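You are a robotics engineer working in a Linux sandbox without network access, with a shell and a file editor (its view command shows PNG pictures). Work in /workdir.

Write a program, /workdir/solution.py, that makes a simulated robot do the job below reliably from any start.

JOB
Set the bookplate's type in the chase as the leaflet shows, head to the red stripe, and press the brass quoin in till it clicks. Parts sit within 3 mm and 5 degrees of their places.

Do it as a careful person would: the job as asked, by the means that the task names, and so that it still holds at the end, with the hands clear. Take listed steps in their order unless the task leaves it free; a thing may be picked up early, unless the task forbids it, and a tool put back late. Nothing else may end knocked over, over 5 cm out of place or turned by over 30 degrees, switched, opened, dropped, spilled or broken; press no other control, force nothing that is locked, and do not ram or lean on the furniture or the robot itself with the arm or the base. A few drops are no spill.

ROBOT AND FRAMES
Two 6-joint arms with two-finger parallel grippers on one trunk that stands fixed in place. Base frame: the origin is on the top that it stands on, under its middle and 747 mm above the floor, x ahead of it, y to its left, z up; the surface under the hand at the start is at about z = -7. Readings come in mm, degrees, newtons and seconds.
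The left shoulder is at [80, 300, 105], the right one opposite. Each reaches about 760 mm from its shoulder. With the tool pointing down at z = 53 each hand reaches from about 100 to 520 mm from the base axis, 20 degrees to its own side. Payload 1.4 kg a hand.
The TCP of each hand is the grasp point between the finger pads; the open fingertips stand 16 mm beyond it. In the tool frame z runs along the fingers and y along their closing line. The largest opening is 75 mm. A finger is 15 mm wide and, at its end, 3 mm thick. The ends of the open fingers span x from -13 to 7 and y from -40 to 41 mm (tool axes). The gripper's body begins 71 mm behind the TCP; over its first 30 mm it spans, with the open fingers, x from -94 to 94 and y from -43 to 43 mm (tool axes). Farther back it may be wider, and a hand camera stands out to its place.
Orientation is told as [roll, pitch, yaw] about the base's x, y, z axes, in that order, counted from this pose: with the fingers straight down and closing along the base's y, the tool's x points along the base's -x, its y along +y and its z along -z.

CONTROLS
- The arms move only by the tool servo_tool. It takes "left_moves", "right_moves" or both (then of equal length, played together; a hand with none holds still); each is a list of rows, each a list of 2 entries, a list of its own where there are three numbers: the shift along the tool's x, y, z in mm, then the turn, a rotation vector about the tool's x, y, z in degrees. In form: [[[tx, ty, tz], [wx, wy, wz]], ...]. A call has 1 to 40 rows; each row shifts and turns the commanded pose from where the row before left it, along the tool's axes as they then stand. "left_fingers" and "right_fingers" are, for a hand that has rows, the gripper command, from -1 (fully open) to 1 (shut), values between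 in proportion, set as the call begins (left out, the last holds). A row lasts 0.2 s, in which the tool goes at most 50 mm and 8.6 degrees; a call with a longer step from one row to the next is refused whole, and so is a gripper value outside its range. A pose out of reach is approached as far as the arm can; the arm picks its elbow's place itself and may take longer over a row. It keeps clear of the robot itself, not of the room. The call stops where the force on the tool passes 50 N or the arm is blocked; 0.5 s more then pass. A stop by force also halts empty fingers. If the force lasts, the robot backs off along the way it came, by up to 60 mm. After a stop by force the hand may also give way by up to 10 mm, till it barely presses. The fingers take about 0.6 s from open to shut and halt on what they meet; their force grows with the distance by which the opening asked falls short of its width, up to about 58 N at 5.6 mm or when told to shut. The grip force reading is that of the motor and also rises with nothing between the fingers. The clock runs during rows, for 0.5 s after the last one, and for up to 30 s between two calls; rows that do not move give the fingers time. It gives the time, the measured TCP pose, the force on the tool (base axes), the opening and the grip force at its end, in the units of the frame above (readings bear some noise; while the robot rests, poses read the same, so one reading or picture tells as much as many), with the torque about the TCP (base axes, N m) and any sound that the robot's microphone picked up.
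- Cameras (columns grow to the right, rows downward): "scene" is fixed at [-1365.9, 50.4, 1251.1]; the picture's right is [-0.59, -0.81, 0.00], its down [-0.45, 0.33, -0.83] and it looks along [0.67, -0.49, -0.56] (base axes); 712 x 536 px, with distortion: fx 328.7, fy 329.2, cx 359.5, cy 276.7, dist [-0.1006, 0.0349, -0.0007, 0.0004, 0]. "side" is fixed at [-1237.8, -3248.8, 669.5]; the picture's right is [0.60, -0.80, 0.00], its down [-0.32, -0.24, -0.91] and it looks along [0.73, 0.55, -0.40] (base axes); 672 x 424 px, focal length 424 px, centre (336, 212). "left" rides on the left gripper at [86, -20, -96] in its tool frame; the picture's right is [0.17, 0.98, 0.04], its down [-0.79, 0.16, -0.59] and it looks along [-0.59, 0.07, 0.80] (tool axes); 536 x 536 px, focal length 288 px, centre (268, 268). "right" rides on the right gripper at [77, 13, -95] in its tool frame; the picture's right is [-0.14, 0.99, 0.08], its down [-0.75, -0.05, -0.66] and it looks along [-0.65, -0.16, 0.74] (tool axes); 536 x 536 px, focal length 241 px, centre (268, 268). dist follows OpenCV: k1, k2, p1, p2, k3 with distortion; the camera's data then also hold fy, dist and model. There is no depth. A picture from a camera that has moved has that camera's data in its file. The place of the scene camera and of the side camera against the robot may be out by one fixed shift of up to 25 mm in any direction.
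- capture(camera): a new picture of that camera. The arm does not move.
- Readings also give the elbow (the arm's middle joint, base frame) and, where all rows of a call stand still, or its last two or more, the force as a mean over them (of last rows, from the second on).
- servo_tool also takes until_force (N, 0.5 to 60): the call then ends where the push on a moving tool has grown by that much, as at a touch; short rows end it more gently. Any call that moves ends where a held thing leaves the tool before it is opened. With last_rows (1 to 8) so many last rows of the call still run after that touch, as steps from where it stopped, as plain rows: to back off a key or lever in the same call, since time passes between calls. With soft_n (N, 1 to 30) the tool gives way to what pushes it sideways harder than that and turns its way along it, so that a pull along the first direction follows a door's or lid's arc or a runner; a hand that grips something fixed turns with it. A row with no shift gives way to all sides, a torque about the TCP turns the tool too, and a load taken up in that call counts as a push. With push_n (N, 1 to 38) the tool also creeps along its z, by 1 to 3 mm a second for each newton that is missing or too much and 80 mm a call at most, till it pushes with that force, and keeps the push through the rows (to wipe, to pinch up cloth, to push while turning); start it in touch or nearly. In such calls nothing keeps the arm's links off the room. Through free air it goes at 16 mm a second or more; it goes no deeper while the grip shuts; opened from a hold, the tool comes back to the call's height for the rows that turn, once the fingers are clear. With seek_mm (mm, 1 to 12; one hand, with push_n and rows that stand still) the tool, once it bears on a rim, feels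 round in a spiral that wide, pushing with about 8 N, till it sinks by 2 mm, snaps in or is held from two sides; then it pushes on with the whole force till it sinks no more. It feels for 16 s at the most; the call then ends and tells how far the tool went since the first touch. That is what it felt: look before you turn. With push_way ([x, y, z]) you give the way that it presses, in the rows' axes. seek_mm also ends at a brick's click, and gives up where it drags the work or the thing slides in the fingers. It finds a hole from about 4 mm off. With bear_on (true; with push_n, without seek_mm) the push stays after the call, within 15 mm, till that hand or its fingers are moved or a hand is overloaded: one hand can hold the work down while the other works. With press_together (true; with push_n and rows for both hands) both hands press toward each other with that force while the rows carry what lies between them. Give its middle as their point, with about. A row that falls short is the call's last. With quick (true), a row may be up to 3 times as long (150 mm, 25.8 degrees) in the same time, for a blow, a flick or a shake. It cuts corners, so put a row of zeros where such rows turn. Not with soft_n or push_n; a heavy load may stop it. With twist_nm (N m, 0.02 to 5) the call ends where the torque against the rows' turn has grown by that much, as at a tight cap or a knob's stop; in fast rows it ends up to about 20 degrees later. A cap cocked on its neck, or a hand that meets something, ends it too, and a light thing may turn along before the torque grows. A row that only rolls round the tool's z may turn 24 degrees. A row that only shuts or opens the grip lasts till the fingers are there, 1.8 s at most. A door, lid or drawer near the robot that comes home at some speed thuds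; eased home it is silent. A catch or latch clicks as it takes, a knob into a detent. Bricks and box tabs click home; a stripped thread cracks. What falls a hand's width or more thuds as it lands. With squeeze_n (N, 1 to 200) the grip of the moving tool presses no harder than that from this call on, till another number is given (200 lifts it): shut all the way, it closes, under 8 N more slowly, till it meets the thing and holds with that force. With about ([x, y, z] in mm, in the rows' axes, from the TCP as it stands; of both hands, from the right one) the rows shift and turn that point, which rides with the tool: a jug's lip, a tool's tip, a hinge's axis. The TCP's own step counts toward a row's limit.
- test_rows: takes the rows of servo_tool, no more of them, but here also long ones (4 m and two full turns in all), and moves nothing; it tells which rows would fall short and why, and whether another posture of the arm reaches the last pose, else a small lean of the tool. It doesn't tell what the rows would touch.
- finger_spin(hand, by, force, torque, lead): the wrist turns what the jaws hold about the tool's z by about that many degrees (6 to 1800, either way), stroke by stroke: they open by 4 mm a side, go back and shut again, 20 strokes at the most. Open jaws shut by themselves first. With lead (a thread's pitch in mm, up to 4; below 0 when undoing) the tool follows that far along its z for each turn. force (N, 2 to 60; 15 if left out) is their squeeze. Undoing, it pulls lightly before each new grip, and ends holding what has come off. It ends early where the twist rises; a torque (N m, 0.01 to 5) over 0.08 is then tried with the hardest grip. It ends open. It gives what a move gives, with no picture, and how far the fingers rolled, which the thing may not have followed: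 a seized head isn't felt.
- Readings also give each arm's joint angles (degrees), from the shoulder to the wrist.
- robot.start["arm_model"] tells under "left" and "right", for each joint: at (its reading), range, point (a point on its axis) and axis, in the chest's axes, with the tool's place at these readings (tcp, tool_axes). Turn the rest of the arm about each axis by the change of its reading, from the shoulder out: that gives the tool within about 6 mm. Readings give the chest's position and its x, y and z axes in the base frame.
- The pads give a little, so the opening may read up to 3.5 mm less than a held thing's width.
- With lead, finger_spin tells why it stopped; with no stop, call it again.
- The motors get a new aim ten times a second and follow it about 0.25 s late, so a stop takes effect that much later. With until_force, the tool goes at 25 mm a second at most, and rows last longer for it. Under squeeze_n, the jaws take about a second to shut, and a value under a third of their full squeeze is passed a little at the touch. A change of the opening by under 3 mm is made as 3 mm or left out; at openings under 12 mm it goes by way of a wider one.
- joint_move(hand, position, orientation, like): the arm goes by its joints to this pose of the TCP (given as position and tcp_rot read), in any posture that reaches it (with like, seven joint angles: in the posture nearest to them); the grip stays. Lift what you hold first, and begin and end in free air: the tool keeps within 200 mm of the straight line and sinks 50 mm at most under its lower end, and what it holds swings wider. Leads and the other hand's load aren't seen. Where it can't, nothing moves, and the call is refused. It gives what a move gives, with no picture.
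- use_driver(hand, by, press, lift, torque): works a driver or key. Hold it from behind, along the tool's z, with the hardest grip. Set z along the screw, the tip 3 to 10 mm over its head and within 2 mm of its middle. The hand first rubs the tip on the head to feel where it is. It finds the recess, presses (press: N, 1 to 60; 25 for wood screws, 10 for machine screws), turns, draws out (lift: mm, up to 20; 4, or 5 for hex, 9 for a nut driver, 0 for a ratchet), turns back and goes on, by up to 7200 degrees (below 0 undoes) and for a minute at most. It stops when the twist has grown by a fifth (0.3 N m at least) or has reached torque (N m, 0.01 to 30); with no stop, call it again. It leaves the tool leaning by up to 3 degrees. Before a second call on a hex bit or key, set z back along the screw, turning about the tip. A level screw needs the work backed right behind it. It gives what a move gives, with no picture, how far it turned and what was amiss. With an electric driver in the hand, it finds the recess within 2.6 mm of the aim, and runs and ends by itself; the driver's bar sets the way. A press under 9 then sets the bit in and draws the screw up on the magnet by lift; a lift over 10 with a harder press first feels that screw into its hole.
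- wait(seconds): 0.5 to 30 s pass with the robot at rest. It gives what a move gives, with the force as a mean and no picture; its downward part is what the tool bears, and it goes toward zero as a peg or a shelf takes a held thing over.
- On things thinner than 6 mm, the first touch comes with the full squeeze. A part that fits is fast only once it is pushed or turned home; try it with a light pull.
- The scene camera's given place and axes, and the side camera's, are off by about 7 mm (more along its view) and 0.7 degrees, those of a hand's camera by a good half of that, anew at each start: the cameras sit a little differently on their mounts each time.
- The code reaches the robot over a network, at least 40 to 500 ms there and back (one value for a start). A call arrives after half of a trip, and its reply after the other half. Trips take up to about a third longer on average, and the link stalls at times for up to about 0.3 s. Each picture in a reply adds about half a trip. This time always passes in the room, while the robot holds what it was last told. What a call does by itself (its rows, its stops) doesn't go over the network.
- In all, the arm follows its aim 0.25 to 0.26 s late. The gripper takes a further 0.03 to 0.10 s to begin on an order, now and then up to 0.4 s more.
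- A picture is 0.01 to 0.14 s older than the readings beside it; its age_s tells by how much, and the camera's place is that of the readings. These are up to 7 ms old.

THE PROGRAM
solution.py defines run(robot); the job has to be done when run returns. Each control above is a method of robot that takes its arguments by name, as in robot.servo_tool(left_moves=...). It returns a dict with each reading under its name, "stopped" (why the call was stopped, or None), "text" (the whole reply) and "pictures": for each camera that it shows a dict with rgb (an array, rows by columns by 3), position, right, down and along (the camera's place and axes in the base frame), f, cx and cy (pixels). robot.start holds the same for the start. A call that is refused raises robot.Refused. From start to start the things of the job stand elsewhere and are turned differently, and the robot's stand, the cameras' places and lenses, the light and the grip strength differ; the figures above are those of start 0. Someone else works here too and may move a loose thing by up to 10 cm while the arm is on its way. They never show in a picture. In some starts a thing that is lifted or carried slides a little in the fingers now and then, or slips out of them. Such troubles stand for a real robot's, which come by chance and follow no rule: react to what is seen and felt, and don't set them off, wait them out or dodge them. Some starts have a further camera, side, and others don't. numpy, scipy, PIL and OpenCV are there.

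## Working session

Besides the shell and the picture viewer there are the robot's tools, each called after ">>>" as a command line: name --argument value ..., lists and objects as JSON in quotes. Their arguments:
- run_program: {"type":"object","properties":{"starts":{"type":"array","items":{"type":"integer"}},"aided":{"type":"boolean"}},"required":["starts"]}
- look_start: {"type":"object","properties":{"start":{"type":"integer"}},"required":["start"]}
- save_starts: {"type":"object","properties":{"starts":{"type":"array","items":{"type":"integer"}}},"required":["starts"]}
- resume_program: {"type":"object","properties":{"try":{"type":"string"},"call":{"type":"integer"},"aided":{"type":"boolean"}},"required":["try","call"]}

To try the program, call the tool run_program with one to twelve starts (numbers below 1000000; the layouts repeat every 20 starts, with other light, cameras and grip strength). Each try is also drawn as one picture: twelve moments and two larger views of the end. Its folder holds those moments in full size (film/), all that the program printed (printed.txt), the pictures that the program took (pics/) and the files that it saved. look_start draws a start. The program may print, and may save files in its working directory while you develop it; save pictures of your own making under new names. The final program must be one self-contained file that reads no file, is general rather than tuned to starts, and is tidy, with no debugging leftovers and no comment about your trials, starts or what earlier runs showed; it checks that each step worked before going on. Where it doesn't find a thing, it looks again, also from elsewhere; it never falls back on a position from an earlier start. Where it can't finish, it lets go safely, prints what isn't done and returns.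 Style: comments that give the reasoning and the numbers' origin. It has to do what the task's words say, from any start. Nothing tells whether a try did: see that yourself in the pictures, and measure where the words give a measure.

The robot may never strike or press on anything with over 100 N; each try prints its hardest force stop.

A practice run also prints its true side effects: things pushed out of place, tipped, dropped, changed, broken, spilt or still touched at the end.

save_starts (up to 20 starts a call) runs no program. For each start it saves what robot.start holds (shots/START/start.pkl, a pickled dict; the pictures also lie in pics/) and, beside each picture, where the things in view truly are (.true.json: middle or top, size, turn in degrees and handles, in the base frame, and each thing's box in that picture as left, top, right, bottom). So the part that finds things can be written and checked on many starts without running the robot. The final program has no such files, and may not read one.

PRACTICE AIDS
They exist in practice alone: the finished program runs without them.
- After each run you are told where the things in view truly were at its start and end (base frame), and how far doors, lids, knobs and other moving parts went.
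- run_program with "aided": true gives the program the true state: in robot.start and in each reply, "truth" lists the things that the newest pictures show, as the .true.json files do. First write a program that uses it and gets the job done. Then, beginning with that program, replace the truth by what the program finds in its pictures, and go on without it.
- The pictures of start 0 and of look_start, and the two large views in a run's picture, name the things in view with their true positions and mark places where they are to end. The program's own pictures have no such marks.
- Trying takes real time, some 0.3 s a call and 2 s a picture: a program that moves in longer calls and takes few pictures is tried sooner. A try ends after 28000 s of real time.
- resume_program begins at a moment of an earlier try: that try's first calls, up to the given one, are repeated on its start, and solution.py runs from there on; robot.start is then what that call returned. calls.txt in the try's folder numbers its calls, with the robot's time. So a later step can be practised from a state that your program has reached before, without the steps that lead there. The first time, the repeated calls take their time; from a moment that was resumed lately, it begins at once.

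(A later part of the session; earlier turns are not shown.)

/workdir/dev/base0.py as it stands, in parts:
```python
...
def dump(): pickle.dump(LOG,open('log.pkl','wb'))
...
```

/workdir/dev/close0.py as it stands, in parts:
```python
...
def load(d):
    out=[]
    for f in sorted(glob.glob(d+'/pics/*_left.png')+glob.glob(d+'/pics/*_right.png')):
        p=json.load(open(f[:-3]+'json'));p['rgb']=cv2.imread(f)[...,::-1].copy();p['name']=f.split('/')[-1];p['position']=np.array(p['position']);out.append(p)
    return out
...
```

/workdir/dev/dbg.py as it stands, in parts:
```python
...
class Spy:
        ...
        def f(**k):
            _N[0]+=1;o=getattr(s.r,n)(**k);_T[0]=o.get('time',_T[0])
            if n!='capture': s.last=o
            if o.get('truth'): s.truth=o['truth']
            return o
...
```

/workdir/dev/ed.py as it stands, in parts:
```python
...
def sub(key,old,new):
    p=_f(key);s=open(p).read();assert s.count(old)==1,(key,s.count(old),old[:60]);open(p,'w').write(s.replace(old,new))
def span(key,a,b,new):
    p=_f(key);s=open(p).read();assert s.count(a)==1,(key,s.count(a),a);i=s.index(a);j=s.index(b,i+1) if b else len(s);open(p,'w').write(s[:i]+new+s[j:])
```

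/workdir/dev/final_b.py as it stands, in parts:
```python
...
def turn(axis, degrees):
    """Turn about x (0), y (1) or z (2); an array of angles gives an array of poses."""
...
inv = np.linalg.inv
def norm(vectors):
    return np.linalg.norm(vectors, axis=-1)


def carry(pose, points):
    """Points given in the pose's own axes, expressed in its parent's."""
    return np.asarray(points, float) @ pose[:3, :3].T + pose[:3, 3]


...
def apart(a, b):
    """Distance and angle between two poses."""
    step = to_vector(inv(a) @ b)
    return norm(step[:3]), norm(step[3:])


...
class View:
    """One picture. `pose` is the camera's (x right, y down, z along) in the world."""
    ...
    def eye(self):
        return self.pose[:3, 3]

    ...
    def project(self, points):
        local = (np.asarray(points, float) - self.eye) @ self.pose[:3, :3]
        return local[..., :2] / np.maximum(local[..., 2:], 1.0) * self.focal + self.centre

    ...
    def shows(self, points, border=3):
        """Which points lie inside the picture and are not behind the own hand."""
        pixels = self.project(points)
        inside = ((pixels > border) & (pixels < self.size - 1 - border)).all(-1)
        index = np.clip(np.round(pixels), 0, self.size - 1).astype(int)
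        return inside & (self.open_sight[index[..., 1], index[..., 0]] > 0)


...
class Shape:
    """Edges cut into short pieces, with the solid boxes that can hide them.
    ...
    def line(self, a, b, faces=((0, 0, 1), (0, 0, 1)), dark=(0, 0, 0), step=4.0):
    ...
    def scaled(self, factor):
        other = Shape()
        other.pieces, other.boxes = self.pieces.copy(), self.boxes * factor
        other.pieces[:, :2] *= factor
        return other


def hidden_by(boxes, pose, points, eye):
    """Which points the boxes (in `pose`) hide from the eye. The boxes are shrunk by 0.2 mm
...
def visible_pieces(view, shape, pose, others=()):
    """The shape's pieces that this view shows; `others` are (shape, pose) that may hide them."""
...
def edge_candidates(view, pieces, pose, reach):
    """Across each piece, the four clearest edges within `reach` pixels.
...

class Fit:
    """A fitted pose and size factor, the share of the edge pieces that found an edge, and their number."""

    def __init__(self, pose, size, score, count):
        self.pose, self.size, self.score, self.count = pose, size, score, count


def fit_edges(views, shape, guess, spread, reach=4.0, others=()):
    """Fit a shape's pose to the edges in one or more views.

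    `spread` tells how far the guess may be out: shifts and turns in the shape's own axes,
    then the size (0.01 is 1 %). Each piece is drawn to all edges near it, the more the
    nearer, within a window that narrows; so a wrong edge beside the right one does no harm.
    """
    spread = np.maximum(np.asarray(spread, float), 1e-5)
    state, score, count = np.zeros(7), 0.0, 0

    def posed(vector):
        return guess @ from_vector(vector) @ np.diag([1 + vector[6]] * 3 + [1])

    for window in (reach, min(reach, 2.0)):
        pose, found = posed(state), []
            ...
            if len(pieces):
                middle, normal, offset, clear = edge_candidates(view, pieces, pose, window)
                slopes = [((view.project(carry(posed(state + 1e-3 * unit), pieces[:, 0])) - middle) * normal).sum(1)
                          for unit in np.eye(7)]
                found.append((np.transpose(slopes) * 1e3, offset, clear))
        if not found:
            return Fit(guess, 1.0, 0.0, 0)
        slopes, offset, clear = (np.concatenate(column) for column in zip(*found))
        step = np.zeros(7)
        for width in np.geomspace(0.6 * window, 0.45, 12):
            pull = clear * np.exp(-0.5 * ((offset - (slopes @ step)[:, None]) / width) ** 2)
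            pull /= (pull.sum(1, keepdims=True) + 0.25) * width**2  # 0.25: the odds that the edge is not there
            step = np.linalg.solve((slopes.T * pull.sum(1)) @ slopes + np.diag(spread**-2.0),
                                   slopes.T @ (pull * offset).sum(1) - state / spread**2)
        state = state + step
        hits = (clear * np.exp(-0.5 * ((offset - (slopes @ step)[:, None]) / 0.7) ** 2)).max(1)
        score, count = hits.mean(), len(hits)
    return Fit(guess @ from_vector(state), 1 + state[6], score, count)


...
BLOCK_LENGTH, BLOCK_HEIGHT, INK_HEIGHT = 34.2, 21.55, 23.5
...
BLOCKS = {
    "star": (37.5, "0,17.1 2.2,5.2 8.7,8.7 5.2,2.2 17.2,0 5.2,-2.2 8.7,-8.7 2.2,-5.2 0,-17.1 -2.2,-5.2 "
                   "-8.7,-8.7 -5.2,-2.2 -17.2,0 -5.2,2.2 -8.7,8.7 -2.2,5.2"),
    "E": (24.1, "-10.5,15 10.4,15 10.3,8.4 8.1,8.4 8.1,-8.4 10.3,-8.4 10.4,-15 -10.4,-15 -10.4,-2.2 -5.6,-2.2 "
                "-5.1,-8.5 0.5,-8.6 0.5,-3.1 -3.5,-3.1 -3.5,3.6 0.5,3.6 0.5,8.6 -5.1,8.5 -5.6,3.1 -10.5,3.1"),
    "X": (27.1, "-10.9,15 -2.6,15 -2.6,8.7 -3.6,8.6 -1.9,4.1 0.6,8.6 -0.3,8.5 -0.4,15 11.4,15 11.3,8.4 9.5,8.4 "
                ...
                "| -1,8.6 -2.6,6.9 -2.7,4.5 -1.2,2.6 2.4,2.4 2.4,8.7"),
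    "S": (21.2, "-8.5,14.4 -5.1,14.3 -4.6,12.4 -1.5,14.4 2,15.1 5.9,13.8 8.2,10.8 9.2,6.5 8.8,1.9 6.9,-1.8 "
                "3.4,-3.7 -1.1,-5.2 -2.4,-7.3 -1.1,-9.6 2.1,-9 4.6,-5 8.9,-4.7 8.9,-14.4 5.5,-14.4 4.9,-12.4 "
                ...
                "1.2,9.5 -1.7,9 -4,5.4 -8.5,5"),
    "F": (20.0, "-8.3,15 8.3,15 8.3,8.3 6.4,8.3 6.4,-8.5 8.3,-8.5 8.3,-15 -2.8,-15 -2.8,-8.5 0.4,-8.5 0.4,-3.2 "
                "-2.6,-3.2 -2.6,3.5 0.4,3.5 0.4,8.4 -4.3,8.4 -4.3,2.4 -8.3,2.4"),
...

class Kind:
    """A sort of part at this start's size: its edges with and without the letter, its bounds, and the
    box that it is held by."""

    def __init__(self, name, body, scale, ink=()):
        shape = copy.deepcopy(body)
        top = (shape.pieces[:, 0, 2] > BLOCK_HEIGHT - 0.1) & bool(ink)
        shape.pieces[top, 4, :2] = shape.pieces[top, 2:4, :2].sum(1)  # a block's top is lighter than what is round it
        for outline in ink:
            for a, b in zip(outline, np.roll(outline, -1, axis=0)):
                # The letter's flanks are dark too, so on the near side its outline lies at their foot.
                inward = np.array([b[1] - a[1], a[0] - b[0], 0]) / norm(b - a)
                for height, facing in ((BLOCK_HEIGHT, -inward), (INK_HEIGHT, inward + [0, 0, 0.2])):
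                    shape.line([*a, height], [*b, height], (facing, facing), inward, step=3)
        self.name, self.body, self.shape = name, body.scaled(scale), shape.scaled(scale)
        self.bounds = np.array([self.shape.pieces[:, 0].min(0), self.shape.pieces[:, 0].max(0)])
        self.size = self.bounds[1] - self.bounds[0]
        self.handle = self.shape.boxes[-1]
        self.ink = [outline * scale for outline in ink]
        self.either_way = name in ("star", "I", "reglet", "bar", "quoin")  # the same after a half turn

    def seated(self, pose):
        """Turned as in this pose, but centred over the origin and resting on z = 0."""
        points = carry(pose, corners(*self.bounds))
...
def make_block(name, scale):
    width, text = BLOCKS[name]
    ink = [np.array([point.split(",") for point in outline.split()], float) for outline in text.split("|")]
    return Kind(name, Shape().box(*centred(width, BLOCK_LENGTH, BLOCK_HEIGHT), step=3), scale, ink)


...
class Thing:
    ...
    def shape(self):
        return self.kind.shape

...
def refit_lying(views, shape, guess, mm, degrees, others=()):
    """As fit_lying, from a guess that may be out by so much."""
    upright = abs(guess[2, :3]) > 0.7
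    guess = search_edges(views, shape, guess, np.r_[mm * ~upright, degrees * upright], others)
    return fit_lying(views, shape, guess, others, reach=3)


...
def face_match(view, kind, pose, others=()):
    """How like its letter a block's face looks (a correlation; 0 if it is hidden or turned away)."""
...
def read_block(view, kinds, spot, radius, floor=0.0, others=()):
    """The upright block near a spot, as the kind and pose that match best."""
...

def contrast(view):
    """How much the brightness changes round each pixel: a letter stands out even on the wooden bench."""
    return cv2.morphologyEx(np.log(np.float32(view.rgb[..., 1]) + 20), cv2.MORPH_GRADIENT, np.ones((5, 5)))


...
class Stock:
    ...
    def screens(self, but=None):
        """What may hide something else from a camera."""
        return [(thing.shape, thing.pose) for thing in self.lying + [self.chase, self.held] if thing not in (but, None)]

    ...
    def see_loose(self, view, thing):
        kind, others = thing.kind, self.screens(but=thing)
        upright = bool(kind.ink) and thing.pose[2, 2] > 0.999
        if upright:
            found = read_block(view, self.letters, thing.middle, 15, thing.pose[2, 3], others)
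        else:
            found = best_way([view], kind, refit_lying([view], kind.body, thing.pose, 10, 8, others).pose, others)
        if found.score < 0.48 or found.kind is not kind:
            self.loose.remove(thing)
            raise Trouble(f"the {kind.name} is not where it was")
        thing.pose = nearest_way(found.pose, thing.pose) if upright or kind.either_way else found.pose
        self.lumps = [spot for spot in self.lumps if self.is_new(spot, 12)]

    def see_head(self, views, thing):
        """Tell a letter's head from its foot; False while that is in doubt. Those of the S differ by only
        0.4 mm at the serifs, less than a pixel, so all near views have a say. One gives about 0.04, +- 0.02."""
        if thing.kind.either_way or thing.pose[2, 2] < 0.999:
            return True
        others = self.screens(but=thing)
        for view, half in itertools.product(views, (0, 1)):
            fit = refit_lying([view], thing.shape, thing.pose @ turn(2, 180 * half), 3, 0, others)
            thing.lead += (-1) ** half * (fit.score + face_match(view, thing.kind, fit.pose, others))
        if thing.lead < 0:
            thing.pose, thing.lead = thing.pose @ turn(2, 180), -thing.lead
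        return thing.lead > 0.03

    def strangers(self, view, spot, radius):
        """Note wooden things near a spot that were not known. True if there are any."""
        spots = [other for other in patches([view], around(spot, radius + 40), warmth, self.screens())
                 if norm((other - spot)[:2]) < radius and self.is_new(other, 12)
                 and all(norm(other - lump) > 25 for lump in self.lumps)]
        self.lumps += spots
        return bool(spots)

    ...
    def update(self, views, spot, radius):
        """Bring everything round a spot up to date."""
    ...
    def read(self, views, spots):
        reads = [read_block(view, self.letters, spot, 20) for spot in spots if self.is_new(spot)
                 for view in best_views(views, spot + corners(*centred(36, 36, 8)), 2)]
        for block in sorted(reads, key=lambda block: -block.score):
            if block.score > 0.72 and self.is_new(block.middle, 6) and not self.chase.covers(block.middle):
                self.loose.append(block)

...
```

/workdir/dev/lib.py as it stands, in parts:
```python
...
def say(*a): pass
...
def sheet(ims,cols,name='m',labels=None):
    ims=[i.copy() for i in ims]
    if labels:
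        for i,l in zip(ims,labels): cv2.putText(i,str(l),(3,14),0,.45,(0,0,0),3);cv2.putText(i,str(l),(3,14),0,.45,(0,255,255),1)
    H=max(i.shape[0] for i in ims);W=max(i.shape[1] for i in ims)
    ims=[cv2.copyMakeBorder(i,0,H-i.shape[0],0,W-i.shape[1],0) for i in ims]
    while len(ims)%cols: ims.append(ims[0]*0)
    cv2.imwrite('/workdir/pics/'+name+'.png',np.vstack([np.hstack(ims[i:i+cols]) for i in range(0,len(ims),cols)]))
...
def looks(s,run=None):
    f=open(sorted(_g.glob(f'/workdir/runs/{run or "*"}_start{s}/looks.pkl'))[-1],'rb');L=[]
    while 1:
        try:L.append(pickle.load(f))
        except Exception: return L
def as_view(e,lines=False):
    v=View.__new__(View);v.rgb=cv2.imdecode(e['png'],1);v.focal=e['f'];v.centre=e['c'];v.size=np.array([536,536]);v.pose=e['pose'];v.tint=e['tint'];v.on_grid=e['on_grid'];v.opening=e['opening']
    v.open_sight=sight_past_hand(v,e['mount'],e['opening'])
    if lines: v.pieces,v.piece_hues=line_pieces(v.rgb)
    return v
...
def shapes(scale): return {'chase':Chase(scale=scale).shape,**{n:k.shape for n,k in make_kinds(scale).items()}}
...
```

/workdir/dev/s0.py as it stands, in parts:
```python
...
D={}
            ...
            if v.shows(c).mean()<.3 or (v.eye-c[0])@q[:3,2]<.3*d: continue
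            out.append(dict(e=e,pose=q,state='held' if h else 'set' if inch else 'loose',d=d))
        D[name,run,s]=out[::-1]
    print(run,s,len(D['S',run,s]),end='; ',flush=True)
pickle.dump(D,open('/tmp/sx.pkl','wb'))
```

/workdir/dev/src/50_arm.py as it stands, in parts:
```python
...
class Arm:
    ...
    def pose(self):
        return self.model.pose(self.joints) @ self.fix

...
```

```bash
cd /workdir/dev && rm /tmp/sx.pkl && python3 - <<'E'
s=open('s0.py').read()
s=s.replace("out.append(dict(e=e,pose=q,state='held' if h else 'set' if inch else 'loose',d=d))",
"""m=np.clip(np.int32(v.project(carry(q,[0,0,15])))-72,0,536-144);w=View.__new__(View);sl=np.s_[m[1]:m[1]+144,m[0]:m[0]+144]
            w.rgb=v.rgb[sl].copy();w.open_sight=v.open_sight[sl].copy();w.focal=v.focal;w.centre=v.centre-m;w.size=np.array([144,144]);w.pose=v.pose;w.tint=v.tint
            out.append(dict(v=w.__dict__,n=e['n'],side=e['side'],scale=e['scale'],items=[(n,x) for n,x in e['items']+([e['held']] if e['held'] else []) if n!=name and norm(x[:3,3]-q[:3,3])<150],pose=q,state='held' if h else 'set' if inch else 'loose',d=d))""")
s=s.replace("D[name,run,s]=out[::-1]","""out=out[::-1];k=[i for i,o in enumerate(out) if o['state']=='set']
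        D[name,run,s]=[o for i,o in enumerate(out) if i not in k[2:]]""")
s=s.replace("print(run,s,","shapes.cache_clear();print(run,s,")
open('s0.py','w').write(s)
E
time python3 s0.py; ls -la /tmp/sx.pkl
```

```text
019 101 16; 019 105 13; 019 106 9; 019 115 16; 019 116 9; 019 117 12; 020 100 11; 020 102 47; 020 104 11; 020 107 18; 020 108 0; 020 117 11; 021 109 0; 021 110 0; 021 111 0; 021 113 0; 021 114 0; 021 118 0; 022 102 0; 022 108 13; 022 109 9; 022 110 9; 022 111 11; 022 113 2; 022 114 11; 022 117 4; 022 118 11; 022 119 9; 024 102 10; 024 113 14; 024 114 8; 024 120 7; 024 121 19; 024 122 7; 024 123 11; 024 124 7; 024 125 17; 024 126 7; 024 127 20; 024 128 17; 028 129 9; 028 130 14; 028 131 16; 028 132 16; 028 133 9; 028 134 14; 028 135 17; 028 136 17; 028 137 20; 028 138 4; 028 139 5; 028 141 18; 029 142 10; 029 143 14; 029 144 16; 029 145 14; 029 146 9; 029 147 20; 029 148 16; 029 155 21; 029 156 4; 029 160 7; 029 161 16; 029 165 13; 032 217 17; 032 3000 11; 032 3001 16; 032 3008 15; 035 4002 10; 035 4003 13; 035 4008 14; 035 4009 12; 035 4010 15; 035 4011 19; 035 4012 22; 035 4013 6; 035 4014 12; 035 4018 4; 035 4019 11; 035 4021 15; -rw-r--r-- 1 agent agent 128506587 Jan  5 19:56 /tmp/sx.pkl
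real	2m13.302s
user	2m7.448s
sys	0m3.170s
```

```bash
cd /workdir/dev && cat > s1.py <<'E'
from lib import *
D=pickle.load(open('/tmp/sx.pkl','rb'))
def mk(o):
    v=View.__new__(View);v.__dict__.update(o['v']);return v
def oth(o): return [(shapes(round(o['scale'],2))[n],p) for n,p in o['items']]
def base(v,kind,pose,others):
    lead=0;ps=[]
    for half in (0,1):
        fit=refit_lying([v],kind.shape,pose@turn(2,180*half),3,0,others);ps.append(fit)
        lead+=(-1)**half*(fit.score+face_match(v,kind,fit.pose,others))
    return lead,ps[0]
if __name__=='__main__':
  for (name,run,s),O in D.items():
    if not O: continue
    kind=make_block(name,O[0]['scale'])
    for o in O:
        if s=='4011' and name=='S': o['pose']=o['pose']@turn(2,180)
        v=mk(o)
        try:
            o['base'],f=base(v,kind,o['pose'],oth(o));o['fit']=f.pose;o['score']=f.score;o['face']=face_match(v,kind,f.pose,oth(o))
        except Exception as x: o['base']=o['score']=o['face']=0
    if name=='S': print(run,s,' '.join('%s%.0f'%(o['state'][0],100*o['base']) for o in O if o['score']>.5 and o['face']>.5))
  pickle.dump(D,open('/tmp/sx2.pkl','wb'))
E
time python3 s1.py | cut -c1-120 | tail -50
```

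```text
024 114 l2 l1 l4 l1 l1 l3 s2
024 120 l7 l9 l9 l5 l5 s3 s10
024 121 l2 l2 l1 l5 l7 l7 l2 l1 l1 l3 l4 l2 l2 l2 l4 l2 l3 s4 s6
024 122 l2 l3 l2 l2 l2 s2
024 123 l6 l2 l6 l5 l3 l3 l4 l6 l6 s8
024 124 l4 s8 s-1
024 125 l2 l3 l1 l9 l3 l3 l6 l2 l3 l3 s3 s1
024 126 l4 l2 s4 s4
024 127 l1 l-0 l1 l2 l-0 l1 l3 l2 l2 l4 l3 l2 l1 l2 l-1 l2 l3 s8 s8
024 128 l1 l4 l6 l1 l1 l1 l1 l1 l3 l3 l3 l7 h4 l3 l1 s4
028 129 l1 l4 l6 l5 s3 s7
028 130 l-1 l8 l8 l9 l8 l-0 l5 l4 l3 l5 s8
028 131 l6 l2 l1 l2 l3 l0 l1 l2 l1 l1 l3 l3 l2 s2 s7
028 132 l1 l2 l6 l4 l4 l3 l2 l2 l3 l2 l4 l6 l3 l2 s4
028 133 l2 l4 l8 l4 l3 s3
028 134 l-1 l0 l-1 l2 l4 l2 l2 l5 l1 l3 l1 s2
028 135 l7 l2 l5 l3 l2 l4 l2 l1 l2 l4 l4 l6 l4 l3 s5
028 136 l3 l2 l2 l2 l4 l3 l2 l1 l2 l5 l5 h2 l3 l5 s7 s7
028 137 l2 l2 l4 l1 l0 l1 l-1 l8 l3 l2 l2 l2 l6 l3 l2 l2 s6 s7
028 138 l4 l5 s6
028 139 l3 l5 l6 s6
028 141 l3 l2 l3 l9 l7 l8 l3 l2 l4 l3 l3 l2 l2 l5 l4 s5 s7
029 142 l4 l2 l5 l1 l2 l2 l5 l3 s3 s2
029 143 l6 l2 l3 l4 l3 l2 l1 l3 l1 l6 l6 s8
029 144 l1 l4 l2 l3 l4 l5 l4 s9 s9
029 145 l1 l4 l0 l-1 l-1 l3 l2 l3 l-2 l4 l0 s0 s-0
029 146 l6 l3 l3 l1 s5 s6
029 147 l1 l-2 l3 l3 l2 l3 l1 l0 l2 l0 l3 l3 s9 s11
029 148 l1 l-1 l3 l2 l2 l2 l5 l2 l1 l2 l0 l1 l3 s4
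029 155 l7 l3 l3 l5 l1 l0 l3 l2 l4 l6 l1 l4 h7 l4 l4 s6
029 156 l5 l5 s9 s9
029 160 l7 l10 l9 l9 l7 s3
029 161 l3 l2 l2 l7 l9 l10 l2 l4 l1 l4 l2 l5 l3 l3 s3
029 165 l1 l4 l1 l3 l2 l1 l6 l5 l2 s3
032 217 l1 l-1 l2 l2 l3 l5 l2 l2 l3 l4 s9
032 3000 l1 l9 l12 l12 l3 l-1 l4 l6 s3 s6
032 3001 l2 l2 l4 l9 l8 l6 l2 l5 l3 l4 l3 l2 l5 l4 s6 s7
032 3008 l2 l0 l1 l5 l5 l5 l3 l2 l2 l1 l3 l4 s6
035 4002 l4 l2 l2 l5 l6 l3 l4 l4 s3
035 4003 l14 l3 l2 l5 l6 l8 l9 l9 l3 l6 l7 s8
035 4008 l3 l1 l1 l2 l2 l2 l3 l2 l2 l4 l2 l3 s5
035 4009 l2 l1 l4 l3 l1 l3 l2 l4 l3 s7 s-1
035 4010 l1 l6 l1 l2 l2 l3 l3 l2 l2 l3 l5 s9 s6
035 4011 l4 l2 l-1 l-0 l-1 l-0 l1 l1 l1 l-2 l-0 l0 l2 s4
035 4012 l2 l4 l4 l3 l2 l3 l3 l3 l2 l1 l2 l2 l2 l2 l3 l5 l5 l2 l0 s6 s5
035 4013 l5 l9 l5 l5 s2
035 4014 l1 l0 l2 l2 l3 l1 l3 s3
035 4018 l5 l7 s6
035 4019 l2 l1 l2 l3 l4 l3 l2 l3 s5
035 4021 l4 l3 l7 l6 l6 l1 l4 l0 l4 l1 l1 l1 l4 s7 s9
real	0m23.645s
user	0m23.330s
sys	0m0.391s
```

```bash
cd /workdir/dev && cat > s2.py <<'E'
from lib import *
D=pickle.load(open('/tmp/sx2.pkl','rb'))
def mk(o):
    v=View.__new__(View);v.__dict__.update(o['v']);return v
def oth(o): return [(shapes(round(o['scale'],2))[n],p) for n,p in o['items']]
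def outl(name): return np.array([p.split(',') for p in BLOCKS[name][1].split()],float)
def measure(v,pose,scale,outline,others,per=2,reach=1.5,chan=None):
    n=len(outline);t=(np.arange(n*per)+.5)/per;i=t.astype(int);W=np.zeros((len(t),n));W[np.arange(len(t)),i]=1-t%1;W[np.arange(len(t)),(i+1)%n]=t%1
    side=(np.roll(outline,-1,0)-outline)[i];inward=np.c_[side[:,1],-side[:,0],0*t]/norm(side)[:,None]
    pts=np.c_[W@outline,0*t+INK_HEIGHT];sight=carry(inv(pose),v.eye)/scale-pts
    near=(inward*sight).sum(1)<0;pts[near,2]=BLOCK_HEIGHT
    P=np.zeros((len(t),5,3));P[:,0]=pts*scale;P[:,1,:2]=side/per/2*scale;P[:,4]=inward
    w=carry(pose,P[:,0]);seen=v.shows(w)
    for s,p in others: seen&=~hidden_by(s.boxes,p,w,v.eye)
    m,nr,off,cl=edge_candidates(v,P,pose,reach)
    def slope(d): return ((v.project(carry(pose,P[:,0]+1e-3*d))-m)*nr).sum(1)*1e3
    G=np.transpose([slope(u) for u in np.eye(3)])
    return dict(W=W,P=P,G=G,off=off,cl=cl*seen[:,None],near=near,len=norm(side)/per,scale=scale)
def design(M,mode):
    x,G=M['P'][:,0],M['G'];s=np.sign((G*M['P'][:,4]).sum(1))
    c=[G[:,0],G[:,1],(G[:,1]*x[:,0]-G[:,0]*x[:,1])/10,s];sd=[1,1,1,1]
    if mode>=1: c+=[G[:,0]*x[:,0]/10,G[:,1]*x[:,1]/10,(G[:,1]*x[:,0]+G[:,0]*x[:,1])/10];sd+=[.2,.2,.2]
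    if mode>=2: c+=[G[:,2]*M['near']];sd+=[1]
    return np.transpose(c),np.array(sd,float)
def solve(M,diff,mode=2,sig=.3):
    J,sd=design(M,mode);J=np.c_[J,(M['G'][:,:2]*(M['W']@diff)).sum(1)*M['scale']];sd=np.r_[sd,2.];x=np.zeros(len(sd))
    for width in np.geomspace(1,sig*1.6,8):
        pull=M['cl']*np.exp(-.5*((M['off']-(J@x)[:,None])/width)**2);pull/=pull.sum(1,keepdims=True)+.25
        pull*=np.minimum(M['len']/1.5,1.5)[:,None]
        H=(J.T*pull.sum(1))@J/sig**2+np.diag(sd**-2);x=np.linalg.solve(H,J.T@(pull*M['off']).sum(1)/sig**2)
    return x[-1],np.sqrt(inv(H)[-1,-1]),pull,J,x
def views(name):
    return [(k,o) for k,O in D.items() if k[0]==name for o in O if o['score']>.45 and o['face']>.5]
def report(V,val,tag):
    val=np.array(val);out=tag+' '
    for st in('loose','held','set'):
        x=val[[o['state']==st for k,o in V]];out+='%s n%d mean %.2f sd %.2f snr %.2f neg %.3f | '%(st,len(x),x.mean(),x.std(),x.mean()/x.std(),(x<0).mean())
    print(out)
if __name__=='__main__':
  for name in 'SX':
    V=views(name);report(V,[o['base']*100 for k,o in V],'base')
    O=outl(name);Hf=-np.roll(O,len(O)//2,0);sym,diff=(O+Hf)/2,(O-Hf)/2
    Ms=[measure(mk(o),o['fit'],o['scale'],sym,oth(o)) for k,o in V]
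    for mode in(0,1,2):
        R=[solve(M,diff,mode) for M in Ms];report(V,[r[0] for r in R],'a%d'%mode);print(np.mean([r[1] for r in R]))
E
time python3 s2.py
```

```text
base loose n668 mean 3.06 sd 2.23 snr 1.37 neg 0.048 | held n4 mean 4.74 sd 1.85 snr 2.56 neg 0.000 | set n105 mean 5.27 sd 2.96 snr 1.78 neg 0.048 | 
a0 loose n668 mean 0.90 sd 0.39 snr 2.28 neg 0.015 | held n4 mean 0.61 sd 0.38 snr 1.63 neg 0.000 | set n105 mean 0.97 sd 0.28 snr 3.41 neg 0.010 | 
0.36328069232358073
a1 loose n668 mean 0.88 sd 0.40 snr 2.18 neg 0.021 | held n4 mean 0.80 sd 0.29 snr 2.76 neg 0.000 | set n105 mean 0.92 sd 0.40 snr 2.31 neg 0.010 | 
0.37102790386137857
a2 loose n668 mean 0.88 sd 0.40 snr 2.21 neg 0.019 | held n4 mean 0.99 sd 0.56 snr 1.75 neg 0.000 | set n105 mean 0.90 sd 0.39 snr 2.30 neg 0.010 | 
0.37240359020643055
base loose n410 mean 14.67 sd 4.61 snr 3.19 neg 0.000 | held n11 mean 16.71 sd 6.08 snr 2.75 neg 0.000 | set n126 mean 15.25 sd 5.29 snr 2.88 neg 0.000 | 
a0 loose n410 mean 1.04 sd 0.15 snr 6.81 neg 0.000 | held n11 mean 1.03 sd 0.21 snr 4.85 neg 0.000 | set n126 mean 1.06 sd 0.17 snr 6.43 neg 0.000 | 
0.14570616803597763
a1 loose n410 mean 1.04 sd 0.16 snr 6.43 neg 0.000 | held n11 mean 1.03 sd 0.19 snr 5.31 neg 0.000 | set n126 mean 1.06 sd 0.17 snr 6.16 neg 0.000 | 
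0.14954062699763962
a2 loose n410 mean 1.03 sd 0.17 snr 6.22 neg 0.000 | held n11 mean 1.03 sd 0.17 snr 5.93 neg 0.000 | set n126 mean 1.05 sd 0.17 snr 6.21 neg 0.000 | 
0.15012518248796064
real	0m2.737s
user	0m2.782s
sys	0m0.120s
```

```bash
cd /workdir/dev && cat > s3.py <<'E'
from s2 import *
V=views('S');O=outl('S');n=len(O)
def split(O):
    Hf=-np.roll(O,len(O)//2,0);return (O+Hf)/2,(O-Hf)/2
def learn(V,O,per=3,mode=2):
    O0=O.copy()
    for it in range(3):
        H=np.zeros((2*n,2*n));g=np.zeros(2*n)
        for k,o in V:
            M=measure(mk(o),o['fit'],o['scale'],O,oth(o),per);a,e,pull,J,x=solve(M,0*O,mode);J,sd=design(M,mode)
            B=(M['W'][:,:,None]*M['G'][:,None,:2]).reshape(len(J),-1)*M['scale'];w=pull.sum(1)/.09;r=(pull*M['off']).sum(1)/.09
            A=(J.T*w)@J+np.diag(sd**-2);X=(B.T*w)@J@inv(A);H+=(B.T*w)@B-X@(J.T*w)@B;g+=B.T@r-X@(J.T@r)
        lam=len(V)*1.0
        O=O+np.linalg.solve(H+lam*np.eye(2*n),g-lam*(O-O0).ravel()).reshape(n,2)
    return O
if __name__=='__main__':
  keys=sorted({k for k,o in V});A=[x for x in V if keys.index(x[0])%2];B=[x for x in V if not keys.index(x[0])%2]
  Oa,Ob=learn(A,O),learn(B,O)
  print(np.c_[split(O)[0],split(Oa)[0],split(O)[1],split(Oa)[1],split(Ob)[1]][:17])
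  for per in(1,2,3):
   for mode in(0,2):
    R=[solve(measure(mk(o),o['fit'],o['scale'],split(X)[0],oth(o),per),split(X)[1],mode) for S,X in((A,Ob),(B,Oa)) for k,o in S]
    report(A+B,[r[0] for r in R],f'{per} {mode}');report(A+B,[r[0]/r[1] for r in R],'  z')
  pickle.dump((Oa,Ob),open('/tmp/oab.pkl','wb'))
E
time python3 s3.py
```

```text
[[-8.7  14.4  -8.75 14.51  0.2   0.    0.21 -0.02  0.21 -0.02]
 [-5.3  14.35 -5.36 14.46  0.2  -0.05  0.2  -0.02  0.2  -0.02]
 [-4.75 12.4  -4.74 12.17  0.15  0.    0.18 -0.02  0.2   0.  ]
 [-1.7  14.4  -1.71 14.53  0.2   0.    0.17  0.02  0.17  0.03]
 [ 1.8  15.1   1.99 15.17  0.2   0.    0.22 -0.01  0.22 -0.01]
 [ 5.8  13.9   5.79 13.95  0.1  -0.1   0.09 -0.1   0.08 -0.1 ]
 [ 8.25 10.8   8.27 10.77 -0.05  0.   -0.02  0.04 -0.01 -0.  ]
 [ 9.15  6.25  9.19  6.3   0.05  0.25  0.01  0.27  0.02  0.26]
 [ 8.65  1.55  8.65  1.5   0.15  0.35  0.12  0.31  0.12  0.33]
 [ 6.7  -2.    6.7  -2.    0.2   0.2   0.21  0.2   0.21  0.2 ]
 [ 3.1  -3.85  3.3  -3.88  0.3   0.15  0.33  0.18  0.31  0.19]
 [-1.15 -5.35 -1.27 -5.32  0.05  0.15  0.07  0.15  0.06  0.15]
 [-2.4  -7.4  -2.48 -7.41  0.    0.1   0.02  0.06  0.01  0.08]
 [-1.15 -9.55 -1.24 -9.55  0.05 -0.05  0.02 -0.   -0.   -0.03]
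 [ 1.9  -9.    2.15 -8.93  0.2   0.    0.17 -0.01  0.18 -0.  ]
 [ 4.3  -5.2   4.34 -5.    0.3   0.2   0.28  0.15  0.28  0.15]
 [ 8.7  -4.85  8.77 -4.91  0.2   0.15  0.21  0.17  0.22  0.15]]
1 0 loose n668 mean 0.92 sd 0.40 snr 2.34 neg 0.016 | held n4 mean 0.71 sd 0.44 snr 1.62 neg 0.000 | set n105 mean 1.00 sd 0.30 snr 3.39 neg 0.000 | 
  z loose n668 mean 2.14 sd 0.99 snr 2.16 neg 0.016 | held n4 mean 1.91 sd 1.13 snr 1.69 neg 0.000 | set n105 mean 2.53 sd 0.89 snr 2.83 neg 0.000 | 
1 2 loose n668 mean 0.91 sd 0.41 snr 2.23 neg 0.024 | held n4 mean 1.29 sd 0.67 snr 1.92 neg 0.000 | set n105 mean 0.95 sd 0.41 snr 2.30 neg 0.029 | 
  z loose n668 mean 2.09 sd 1.03 snr 2.03 neg 0.024 | held n4 mean 3.40 sd 1.70 snr 2.00 neg 0.000 | set n105 mean 2.43 sd 1.04 snr 2.34 neg 0.029 | 
2 0 loose n668 mean 0.93 sd 0.36 snr 2.60 neg 0.010 | held n4 mean 0.64 sd 0.35 snr 1.84 neg 0.000 | set n105 mean 0.99 sd 0.26 snr 3.83 neg 0.000 | 
  z loose n668 mean 2.80 sd 1.19 snr 2.36 neg 0.010 | held n4 mean 2.23 sd 1.15 snr 1.94 neg 0.000 | set n105 mean 3.31 sd 1.11 snr 2.98 neg 0.000 | 
2 2 loose n668 mean 0.91 sd 0.36 snr 2.51 neg 0.013 | held n4 mean 0.85 sd 0.41 snr 2.08 neg 0.000 | set n105 mean 0.94 sd 0.39 snr 2.43 neg 0.019 | 
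  z loose n668 mean 2.73 sd 1.26 snr 2.17 neg 0.013 | held n4 mean 2.80 sd 1.18 snr 2.38 neg 0.000 | set n105 mean 3.18 sd 1.29 snr 2.46 neg 0.019 | 
3 0 loose n668 mean 0.93 sd 0.35 snr 2.66 neg 0.015 | held n4 mean 0.70 sd 0.27 snr 2.54 neg 0.000 | set n105 mean 0.98 sd 0.28 snr 3.55 neg 0.000 | 
  z loose n668 mean 2.93 sd 1.20 snr 2.44 neg 0.015 | held n4 mean 2.46 sd 0.95 snr 2.60 neg 0.000 | set n105 mean 3.40 sd 1.16 snr 2.94 neg 0.000 | 
3 2 loose n668 mean 0.91 sd 0.34 snr 2.65 neg 0.016 | held n4 mean 1.05 sd 0.63 snr 1.65 neg 0.000 | set n105 mean 0.94 sd 0.42 snr 2.25 neg 0.010 | 
  z loose n668 mean 2.86 sd 1.27 snr 2.25 neg 0.016 | held n4 mean 3.50 sd 1.88 snr 1.86 neg 0.000 | set n105 mean 3.27 sd 1.36 snr 2.40 neg 0.010 | 
real	0m8.193s
user	0m8.240s
sys	0m0.126s
```

```bash
cd /workdir/dev && cat > s4.py <<'E'
from s3 import *
Oa,Ob=pickle.load(open('/tmp/oab.pkl','rb'));X=(Oa+Ob)/2
R=[solve(measure(mk(o),o['fit'],o['scale'],split(X)[0],oth(o),3),split(X)[1],0) for k,o in V]
for key in sorted({k for k,o in V}):
    r=[(o,r) for (k,o),r in zip(V,R) if k==key]
    if min(x[0] for o,x in r)<.15: print(key,' '.join('%s%.1f'%(o['state'][0],x[0]) for o,x in r))
px=np.array([o['v']['focal']/o['d']*o['scale'] for k,o in V]);a=np.array([r[0] for r in R]);el=np.array([(o['v']['pose'][2,3]-23)/o['d'] for k,o in V])
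for lo,hi in((0,1.2),(1.2,1.4),(1.4,1.6),(1.6,1.9),(1.9,3)):
    m=(px>lo)&(px<=hi);print('px',lo,m.sum(),a[m].mean().round(2),a[m].std().round(2))
for lo,hi in((0,.7),(.7,.8),(.8,.87),(.87,.95),(.95,1.1)):
    m=(el>lo)&(el<=hi);print('el',lo,m.sum(),a[m].mean().round(2),a[m].std().round(2))
az=np.array([abs(carry(inv(o['fit']),o['v']['pose'][:3,3]))[0]/o['d'] for k,o in V])
for lo,hi in((0,.15),(.15,.3),(.3,.45),(.45,.6),(.6,1.1)):
    m=(az>lo)&(az<=hi);print('x',lo,m.sum(),a[m].mean().round(2),a[m].std().round(2))
w=np.argsort(a)[:18]
sheet([cv2.resize(V[i][1]['v']['rgb'][22:122,22:122,::-1],None,fx=2.4,fy=2.4,interpolation=2) for i in w],6,labels=['%s %d %.1f'%(V[i][0][2],V[i][1]['n'],a[i]) for i in w])
E
time python3 s4.py
```

```text
('S', '019', '106') l-0.1 l0.7 l1.0 l1.2 s0.9 s0.1
('S', '019', '115') l1.1 l1.2 l0.8 l0.8 l1.0 l0.6 l-0.2 l0.7 l1.2 l1.1 l0.9 l1.0 l1.4 s1.0
('S', '020', '117') l1.1 l0.6 l2.5 l1.5 l0.8 l-0.1 l1.1 l1.2 s1.0 s0.8
('S', '022', '114') l0.4 l1.1 l-0.7 l0.7 l1.1 l1.1 l0.6 l0.5 s0.6
('S', '024', '127') l0.1 l1.0 l1.2 l1.5 l0.7 l0.8 l1.1 l0.7 l0.9 l1.5 l1.0 l0.9 l0.8 l1.0 l1.1 l1.2 l1.1 s1.3 s0.9
('S', '028', '132') l0.7 l0.8 l1.0 l1.3 l0.7 l1.1 l0.9 l1.6 l0.1 l0.7 l0.8 l0.9 l1.0 l1.3 s1.0
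('S', '028', '134') l0.0 l0.1 l2.2 l0.9 l1.1 l1.2 l1.5 l0.9 l0.7 l1.0 l1.0 s0.6
('S', '028', '137') l1.1 l0.7 l1.0 l-0.4 l1.2 l0.9 l1.1 l1.0 l1.4 l1.7 l1.0 l1.0 l1.2 l1.0 l1.2 l1.1 s1.2 s0.8
('S', '029', '145') l0.4 l0.8 l0.3 l0.8 l-0.1 l1.1 l1.0 l1.0 l0.1 l0.8 l0.0 s0.6 s0.7
('S', '032', '217') l1.1 l0.3 l1.0 l-0.4 l0.9 l1.1 l1.6 l0.7 l0.9 l1.2 s1.1
('S', '032', '3008') l0.9 l-0.1 l1.1 l0.9 l0.9 l0.8 l1.1 l0.8 l0.8 l0.8 l1.0 l1.0 s1.4
px 0 226 0.96 0.5
px 1.2 90 1.0 0.29
px 1.4 140 0.96 0.23
px 1.6 228 0.93 0.24
px 1.9 90 0.87 0.22
el 0 200 0.93 0.52
el 0.7 173 0.96 0.32
el 0.8 155 0.98 0.22
el 0.87 159 0.93 0.21
el 0.95 86 0.91 0.19
x 0 159 0.92 0.29
x 0.15 111 0.88 0.29
x 0.3 92 0.87 0.28
x 0.45 174 1.06 0.29
x 0.6 241 0.92 0.42
real	0m1.835s
user	0m1.792s
sys	0m0.145s
```

View /workdir/pics/m.png

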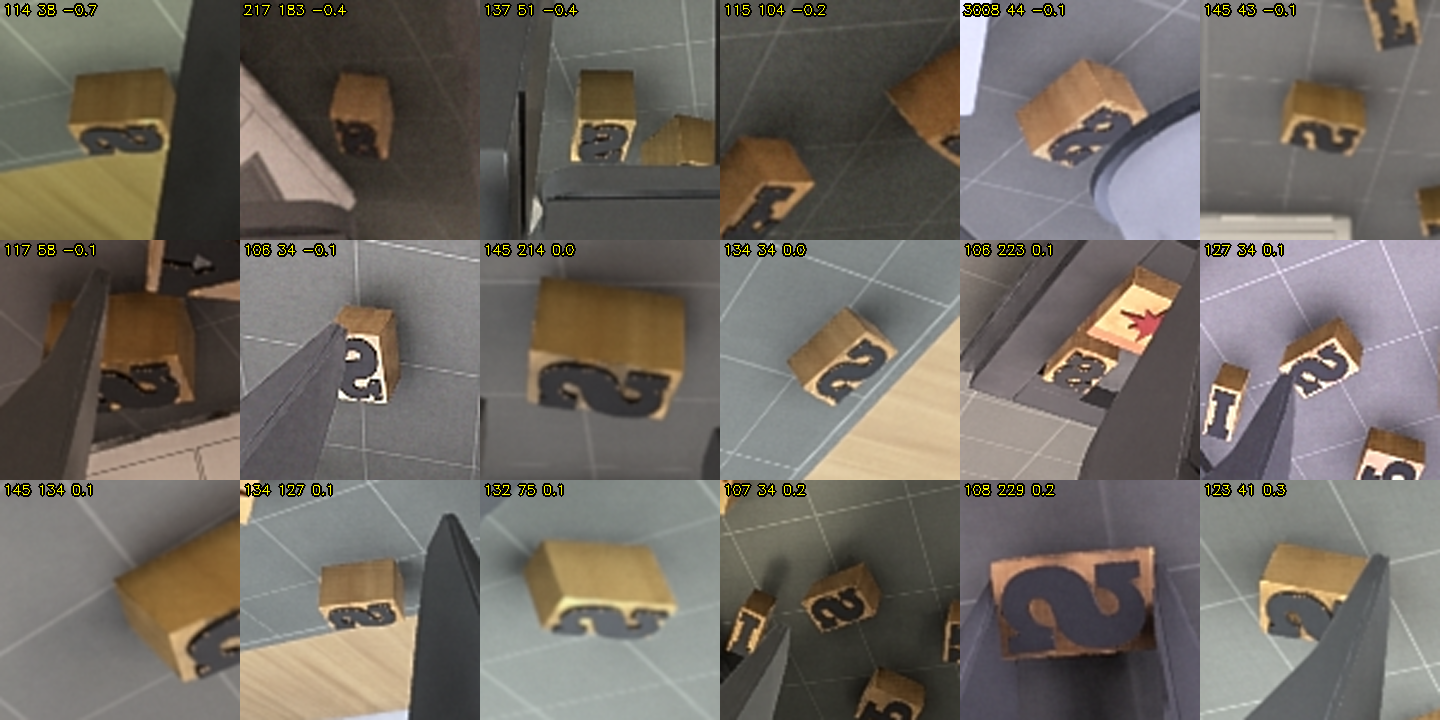

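```bash
cd /workdir/dev && cat ed.py && python3 - <<'E'
import pickle,numpy as np
Oa,Ob=pickle.load(open('/tmp/oab.pkl','rb'));X=(Oa+Ob)/2
print(' '.join('%g,%g'%tuple(np.round(p,1)) for p in X))
E
grep -n "lead" src/*.py | cut -c1-140
```

```text
import glob
def _f(key): return glob.glob(f'/workdir/dev/src/{key}*')[0]
def sub(key,old,new):
    p=_f(key);s=open(p).read();assert s.count(old)==1,(key,s.count(old),old[:60]);open(p,'w').write(s.replace(old,new))
def span(key,a,b,new):
    p=_f(key);s=open(p).read();assert s.count(a)==1,(key,s.count(a),a);i=s.index(a);j=s.index(b,i+1) if b else len(s);open(p,'w').write(s[:i]+new+s[j:])
-8.5,14.5 -5.2,14.4 -4.6,12.2 -1.5,14.6 2.2,15.2 5.9,13.9 8.2,10.8 9.2,6.6 8.8,1.8 6.9,-1.8 3.6,-3.7 -1.2,-5.2 -2.5,-7.3 -1.2,-9.6 2.3,-8.9 4.6,-4.8 9,-4.8 9,-14.5 5.6,-14.5 4.9,-12.2 1.9,-14.5 -1.8,-15.2 -5.7,-14.1 -8.3,-10.8 -9.2,-6 -8.5,-1.2 -6.5,2.2 -3,4.1 1.3,5.5 2.5,7.4 1.3,9.5 -2,8.9 -4.1,5.1 -8.6,5.1
src/10_geometry.py:6:- A planner chooses arm and grip. Where no one grip leads into the chase, the part goes by way of the mat.
src/60_parts.py:167:        self.lead = 0.0  # by how much the near views have, in sum, matched this pose better than its half turn
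src/75_stock.py:98:            thing.lead += (-1) ** half * (fit.score + face_match(view, thing.kind, fit.pose, others))
src/75_stock.py:99:        if thing.kind.name in "SX": say('  lead', thing.kind.name, round(thing.lead, 3) * 100)  #D
src/75_stock.py:100:        if thing.lead < 0:
src/75_stock.py:101:            thing.pose, thing.lead = thing.pose @ turn(2, 180), -thing.lead
src/75_stock.py:102:        return thing.lead > 0.03
src/90_job.py:246:            thing.lead += 0.1  # more looks would tell no more
```

```bash
cd /workdir/dev && cp -r src /tmp/src_035 && python3 - <<'E'
from ed import *
span('60','    "S": (21.2,','    "F": (20.0','''    "S": (21.2, "-8.5,14.5 -5.2,14.4 -4.6,12.2 -1.5,14.6 2.2,15.2 5.9,13.9 8.2,10.8 9.2,6.6 8.8,1.8 6.9,-1.8 "
                "3.6,-3.7 -1.2,-5.2 -2.5,-7.3 -1.2,-9.6 2.3,-8.9 4.6,-4.8 9,-4.8 9,-14.5 5.6,-14.5 4.9,-12.2 "
                "1.9,-14.5 -1.8,-15.2 -5.7,-14.1 -8.3,-10.8 -9.2,-6 -8.5,-1.2 -6.5,2.2 -3,4.1 1.3,5.5 2.5,7.4 "
                "1.3,9.5 -2,8.9 -4.1,5.1 -8.6,5.1"),
''')
sub('60','''class Kind:
''','''def add_letter(shape, ink, cuts=None):
    """Add a letter's edges to a shape, in pieces of 3 mm or in so many to each stretch of its outline."""
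    for outline in ink:
        for a, b in zip(outline, np.roll(outline, -1, axis=0)):
            # The letter's flanks are dark too, so on the near side its outline lies at their foot.
            inward = np.array([b[1] - a[1], a[0] - b[0], 0]) / norm(b - a)
            for height, facing in ((BLOCK_HEIGHT, -inward), (INK_HEIGHT, inward + [0, 0, 0.2])):
                shape.line([*a, height], [*b, height], (facing, facing), inward, norm(b - a) / cuts if cuts else 3)
    return shape


class Kind:
''')
span('60','''        for outline in ink:
            for a, b in zip(outline, np.roll(outline, -1, axis=0)):
                # The''','        self.bounds =','''        self.name, self.body, self.shape = name, body.scaled(scale), add_letter(shape, ink).scaled(scale)
''')
sub('60','''"quoin")  # the same after a half turn
''','''"quoin")  # the same after a half turn
        # The S and the X are nearly so. Their outlines pair up, the first half's stretches with the second's.
        self.twinned = add_letter(Shape(), ink, cuts=3).scaled(scale) if name in ("S", "X") else None
''')
sub('60',"self.lead = 0.0  # by how much the near views have, in sum, matched this pose better than its half turn","self.lead = 0.0  # by how much the near views have, in sum, favoured this pose over its half turn")
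sub('30','''class Fit:
''','''def draw_to_edges(slopes, offset, clear, window, spread, state=0.0):
    """The change of some figures that brings the pieces onto edges, and its covariance. `slopes` tells
    how each figure moves each piece, in pixels. A piece is drawn to all edges near it, the more the
    nearer, within a window that narrows; so a wrong edge beside the right one does no harm."""
    step = np.zeros(len(spread))
    for width in np.geomspace(0.6 * window, 0.45, 12):
        pull = clear * np.exp(-0.5 * ((offset - (slopes @ step)[:, None]) / width) ** 2)
        pull /= (pull.sum(1, keepdims=True) + 0.25) * width**2  # 0.25: the odds that the edge is not there
        covariance = inv((slopes.T * pull.sum(1)) @ slopes + np.diag(spread**-2.0))
        step = covariance @ (slopes.T @ (pull * offset).sum(1) - state / spread**2)
    return step, covariance


class Fit:
''')
sub('30','''    `spread` tells how far the guess may be out: shifts and turns in the shape's own axes,
    then the size (0.01 is 1 %). Each piece is drawn to all edges near it, the more the
    nearer, within a window that narrows; so a wrong edge beside the right one does no harm.
    """''','''    `spread` tells how far the guess may be out: shifts and turns in the shape's own axes, then the size (0.01 is 1 %).
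    """''')
sub('30','''in one or more views.

    `spread`''','''in one or more views.
    `spread`''')
span('30','''        step = np.zeros(7)
''','        state = state + step','''        step, _ = draw_to_edges(slopes, offset, clear, window, spread, state)
''')
sub('70','''def contrast(view):''','''def head_lead(view, kind, pose, others):
    """How clearly an S or X looks as in this pose rather than half turned, in standard deviations.
    The S's two outlines differ by only 0.4 mm, less than a pixel. So the edges are measured along the mean
    of both, and explained by a slide, a turn, ink that looks thicker or thinner, and a share of that difference."""
    own, mean = kind.twinned.pieces, Shape()
    turned = np.roll(own, len(own) // 2, axis=0) * [-1, -1, 1]
    mean.pieces = np.concatenate([own + turned, (own - turned)[:, :1]], axis=1) / 2
    pieces = visible_pieces(view, mean, pose, others)
    if len(pieces) < len(own) / 3:  # half of them face a camera
        return 0.0
    middle, normal, offset, clear = edge_candidates(view, pieces, pose, 1.5)
    ways = [1, 0, 0], [0, 1, 0], np.cross([0, 0, 0.1], pieces[:, 0]), pieces[:, 4], pieces[:, 5]
    slopes = np.transpose([((view.project(carry(pose, pieces[:, 0] + way)) - middle) * normal).sum(1) for way in ways])
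    shares, covariance = draw_to_edges(slopes, offset, clear, 1.5, np.array([1.0, 1, 1, 1, 2]))
    return shares[-1] / np.sqrt(covariance[-1, -1])


def contrast(view):''')
E
grep -n "^inv\|^def inv\|import" src/10*.py
cat > s5.py <<'E'
from s2 import *
for name in 'SX':
    V=views(name);z=[]
    for k,o in V:
        kind=make_block(name,o['scale']) if not z or k!=last else kind;last=k;v=mk(o)
        z.append([(-1)**h*head_lead(v,kind,refit_lying([v],kind.shape,o['pose']@turn(2,180*h),3,0,oth(o)).pose,oth(o)) for h in(0,1)])
    z=np.array(z);d=np.array([o['d'] for k,o in V]);ok=z[:,0]!=0
    for lo,hi in((0,150),(150,180),(180,220),(220,270),(270,340)):
        m=ok&(d>lo)&(d<=hi);print(name,lo,m.sum(),z[m].mean(0),z[m].std(0),np.sort(z[m].min(1))[:5])
    print([round(x[1],1) for x,(k,o) in zip(z,V) if k[2] in('4011',)])
E
python3 s5.py
```

```text
11:import collections
12:import contextlib
13:import copy
14:import functools
15:import itertools
17:import cv2
18:import numpy as np
19:from scipy import fft, ndimage
20:from scipy.optimize import least_squares
21:from scipy.spatial.transform import Rotation
81:inv = np.linalg.inv
149:def inverse(side, pose):
S 0 133 [2.43 2.47] [0.9  0.89] [-0.03  0.47  0.69  0.78  0.85]
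S 150 287 [2.17 2.2 ] [0.66 0.66] [-0.09  0.72  0.73  0.81  0.82]
S 180 111 [1.96 2.  ] [0.65 0.65] [0.7  0.71 0.8  0.87 0.93]
S 220 86 [1.66 1.69] [0.84 0.84] [-1.16  0.01  0.04  0.21  0.24]
S 270 121 [1.19 1.19] [0.69 0.7 ] [-0.53 -0.42 -0.23 -0.18 -0.08]
[np.float64(2.9), np.float64(1.9), np.float64(2.2), np.float64(1.1), np.float64(-0.0), np.float64(1.4), np.float64(1.3), np.float64(2.1), np.float64(1.7), np.float64(1.2), np.float64(1.1), np.float64(2.4), np.float64(2.9), np.float64(1.9)]
X 0 132 [5.95 5.97] [1.44 1.42] [2.73 2.73 2.76 3.26 3.47]
X 150 228 [5.64 5.65] [0.95 0.96] [2.93 3.32 3.44 3.5  3.54]
X 180 24 [6.31 6.31] [1.39 1.4 ] [3.72 3.78 4.59 4.65 4.73]
X 220 42 [3.93 3.94] [1.38 1.39] [1.52 1.59 1.82 2.06 2.1 ]
X 270 101 [3.59 3.56] [1.1  1.17] [-0.48  1.06  1.56  1.76  1.76]
[np.float64(4.9), np.float64(3.5), np.float64(-0.0), np.float64(-0.0), np.float64(6.9), np.float64(7.4), np.float64(9.1), np.float64(6.8), np.float64(5.7), np.float64(5.4), np.float64(5.7), np.float64(1.8)]
```

```bash
cd /workdir/dev && python3 - <<'E'
from ed import *
sub('75',"if upright or kind.either_way else found.pose","if kind.either_way or upright and kind.twinned else found.pose")
span('75','    def see_head(','    def strangers','''    def see_head(self, views, thing):
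        """Tell an upright S's or X's head from its foot; False while that is in doubt.
        All near views have a say. One gives the S's right way a lead of 2.2 +- 0.7."""
        if not thing.kind.twinned or thing.pose[2, 2] < 0.999:
            return True
        others = self.screens(but=thing)
        for view in views:
            pose = refit_lying([view], thing.shape, thing.pose, 3, 0, others).pose
            thing.lead += head_lead(view, thing.kind, pose, others)
        say('  lead', thing.kind.name, thing.lead)  #D
        if thing.lead < 0:
            thing.pose, thing.lead = thing.pose @ turn(2, 180), -thing.lead
        return thing.lead > 1.2

''')
sub('90',"thing.lead += 0.1  #","thing.lead += 1.5  #")
E
cat > s6.py <<'E'
from lib import *
import re,os
R={n:[] for n in 'ELBR'}
for d in sorted(__import__('glob').glob('/workdir/runs/0[23]*_start*')):
    run,s=d.split('/')[-1].split('_start')
    if run not in('028','029','035'): continue
    calls={int(l.split()[0]):l.split()[3] for l in open(d+'/out.txt') if re.match(r' *\d+ +\d+ see [ELBR] ',l) and float(l.split()[-1])>.48}
    for e in looks(s,run):
        if e['n'] in calls:
            n=calls[e['n']];v=as_view(e);k=make_block(n,e['scale']);p=[p for m,p in e['items'] if m==n][0]
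            t=read_block(v,[k],p[:3,3],15,p[2,3]);o=face_match(v,k,refit_lying([v],k.shape,t.pose@turn(2,180),2,0).pose)
            R[n].append((round(t.score-o,2),round(apart(t.pose,p)[1])))
for n in R: print(n,len(R[n]),[(float(a),b) for a,b in sorted(R[n])[:6]],[b for a,b in R[n] if b>20])
E
time python3 s6.py
```

```text
E 59 [(0.11, 161), (0.29, 90), (0.3, 0), (0.33, 0), (0.33, 115), (0.35, 0)] [161, 90, 115]
L 54 [(0.71, 0), (0.73, 0), (0.75, 0), (0.76, 1), (0.77, 0), (0.78, 1)] []
B 50 [(0.14, 0), (0.15, 0), (0.19, 0), (0.2, 0), (0.2, 0), (0.2, 0)] []
R 51 [(0.1, 1), (0.15, 0), (0.17, 0), (0.17, 0), (0.17, 0), (0.17, 0)] []
real	0m17.847s
user	0m16.129s
sys	0m1.710s
```

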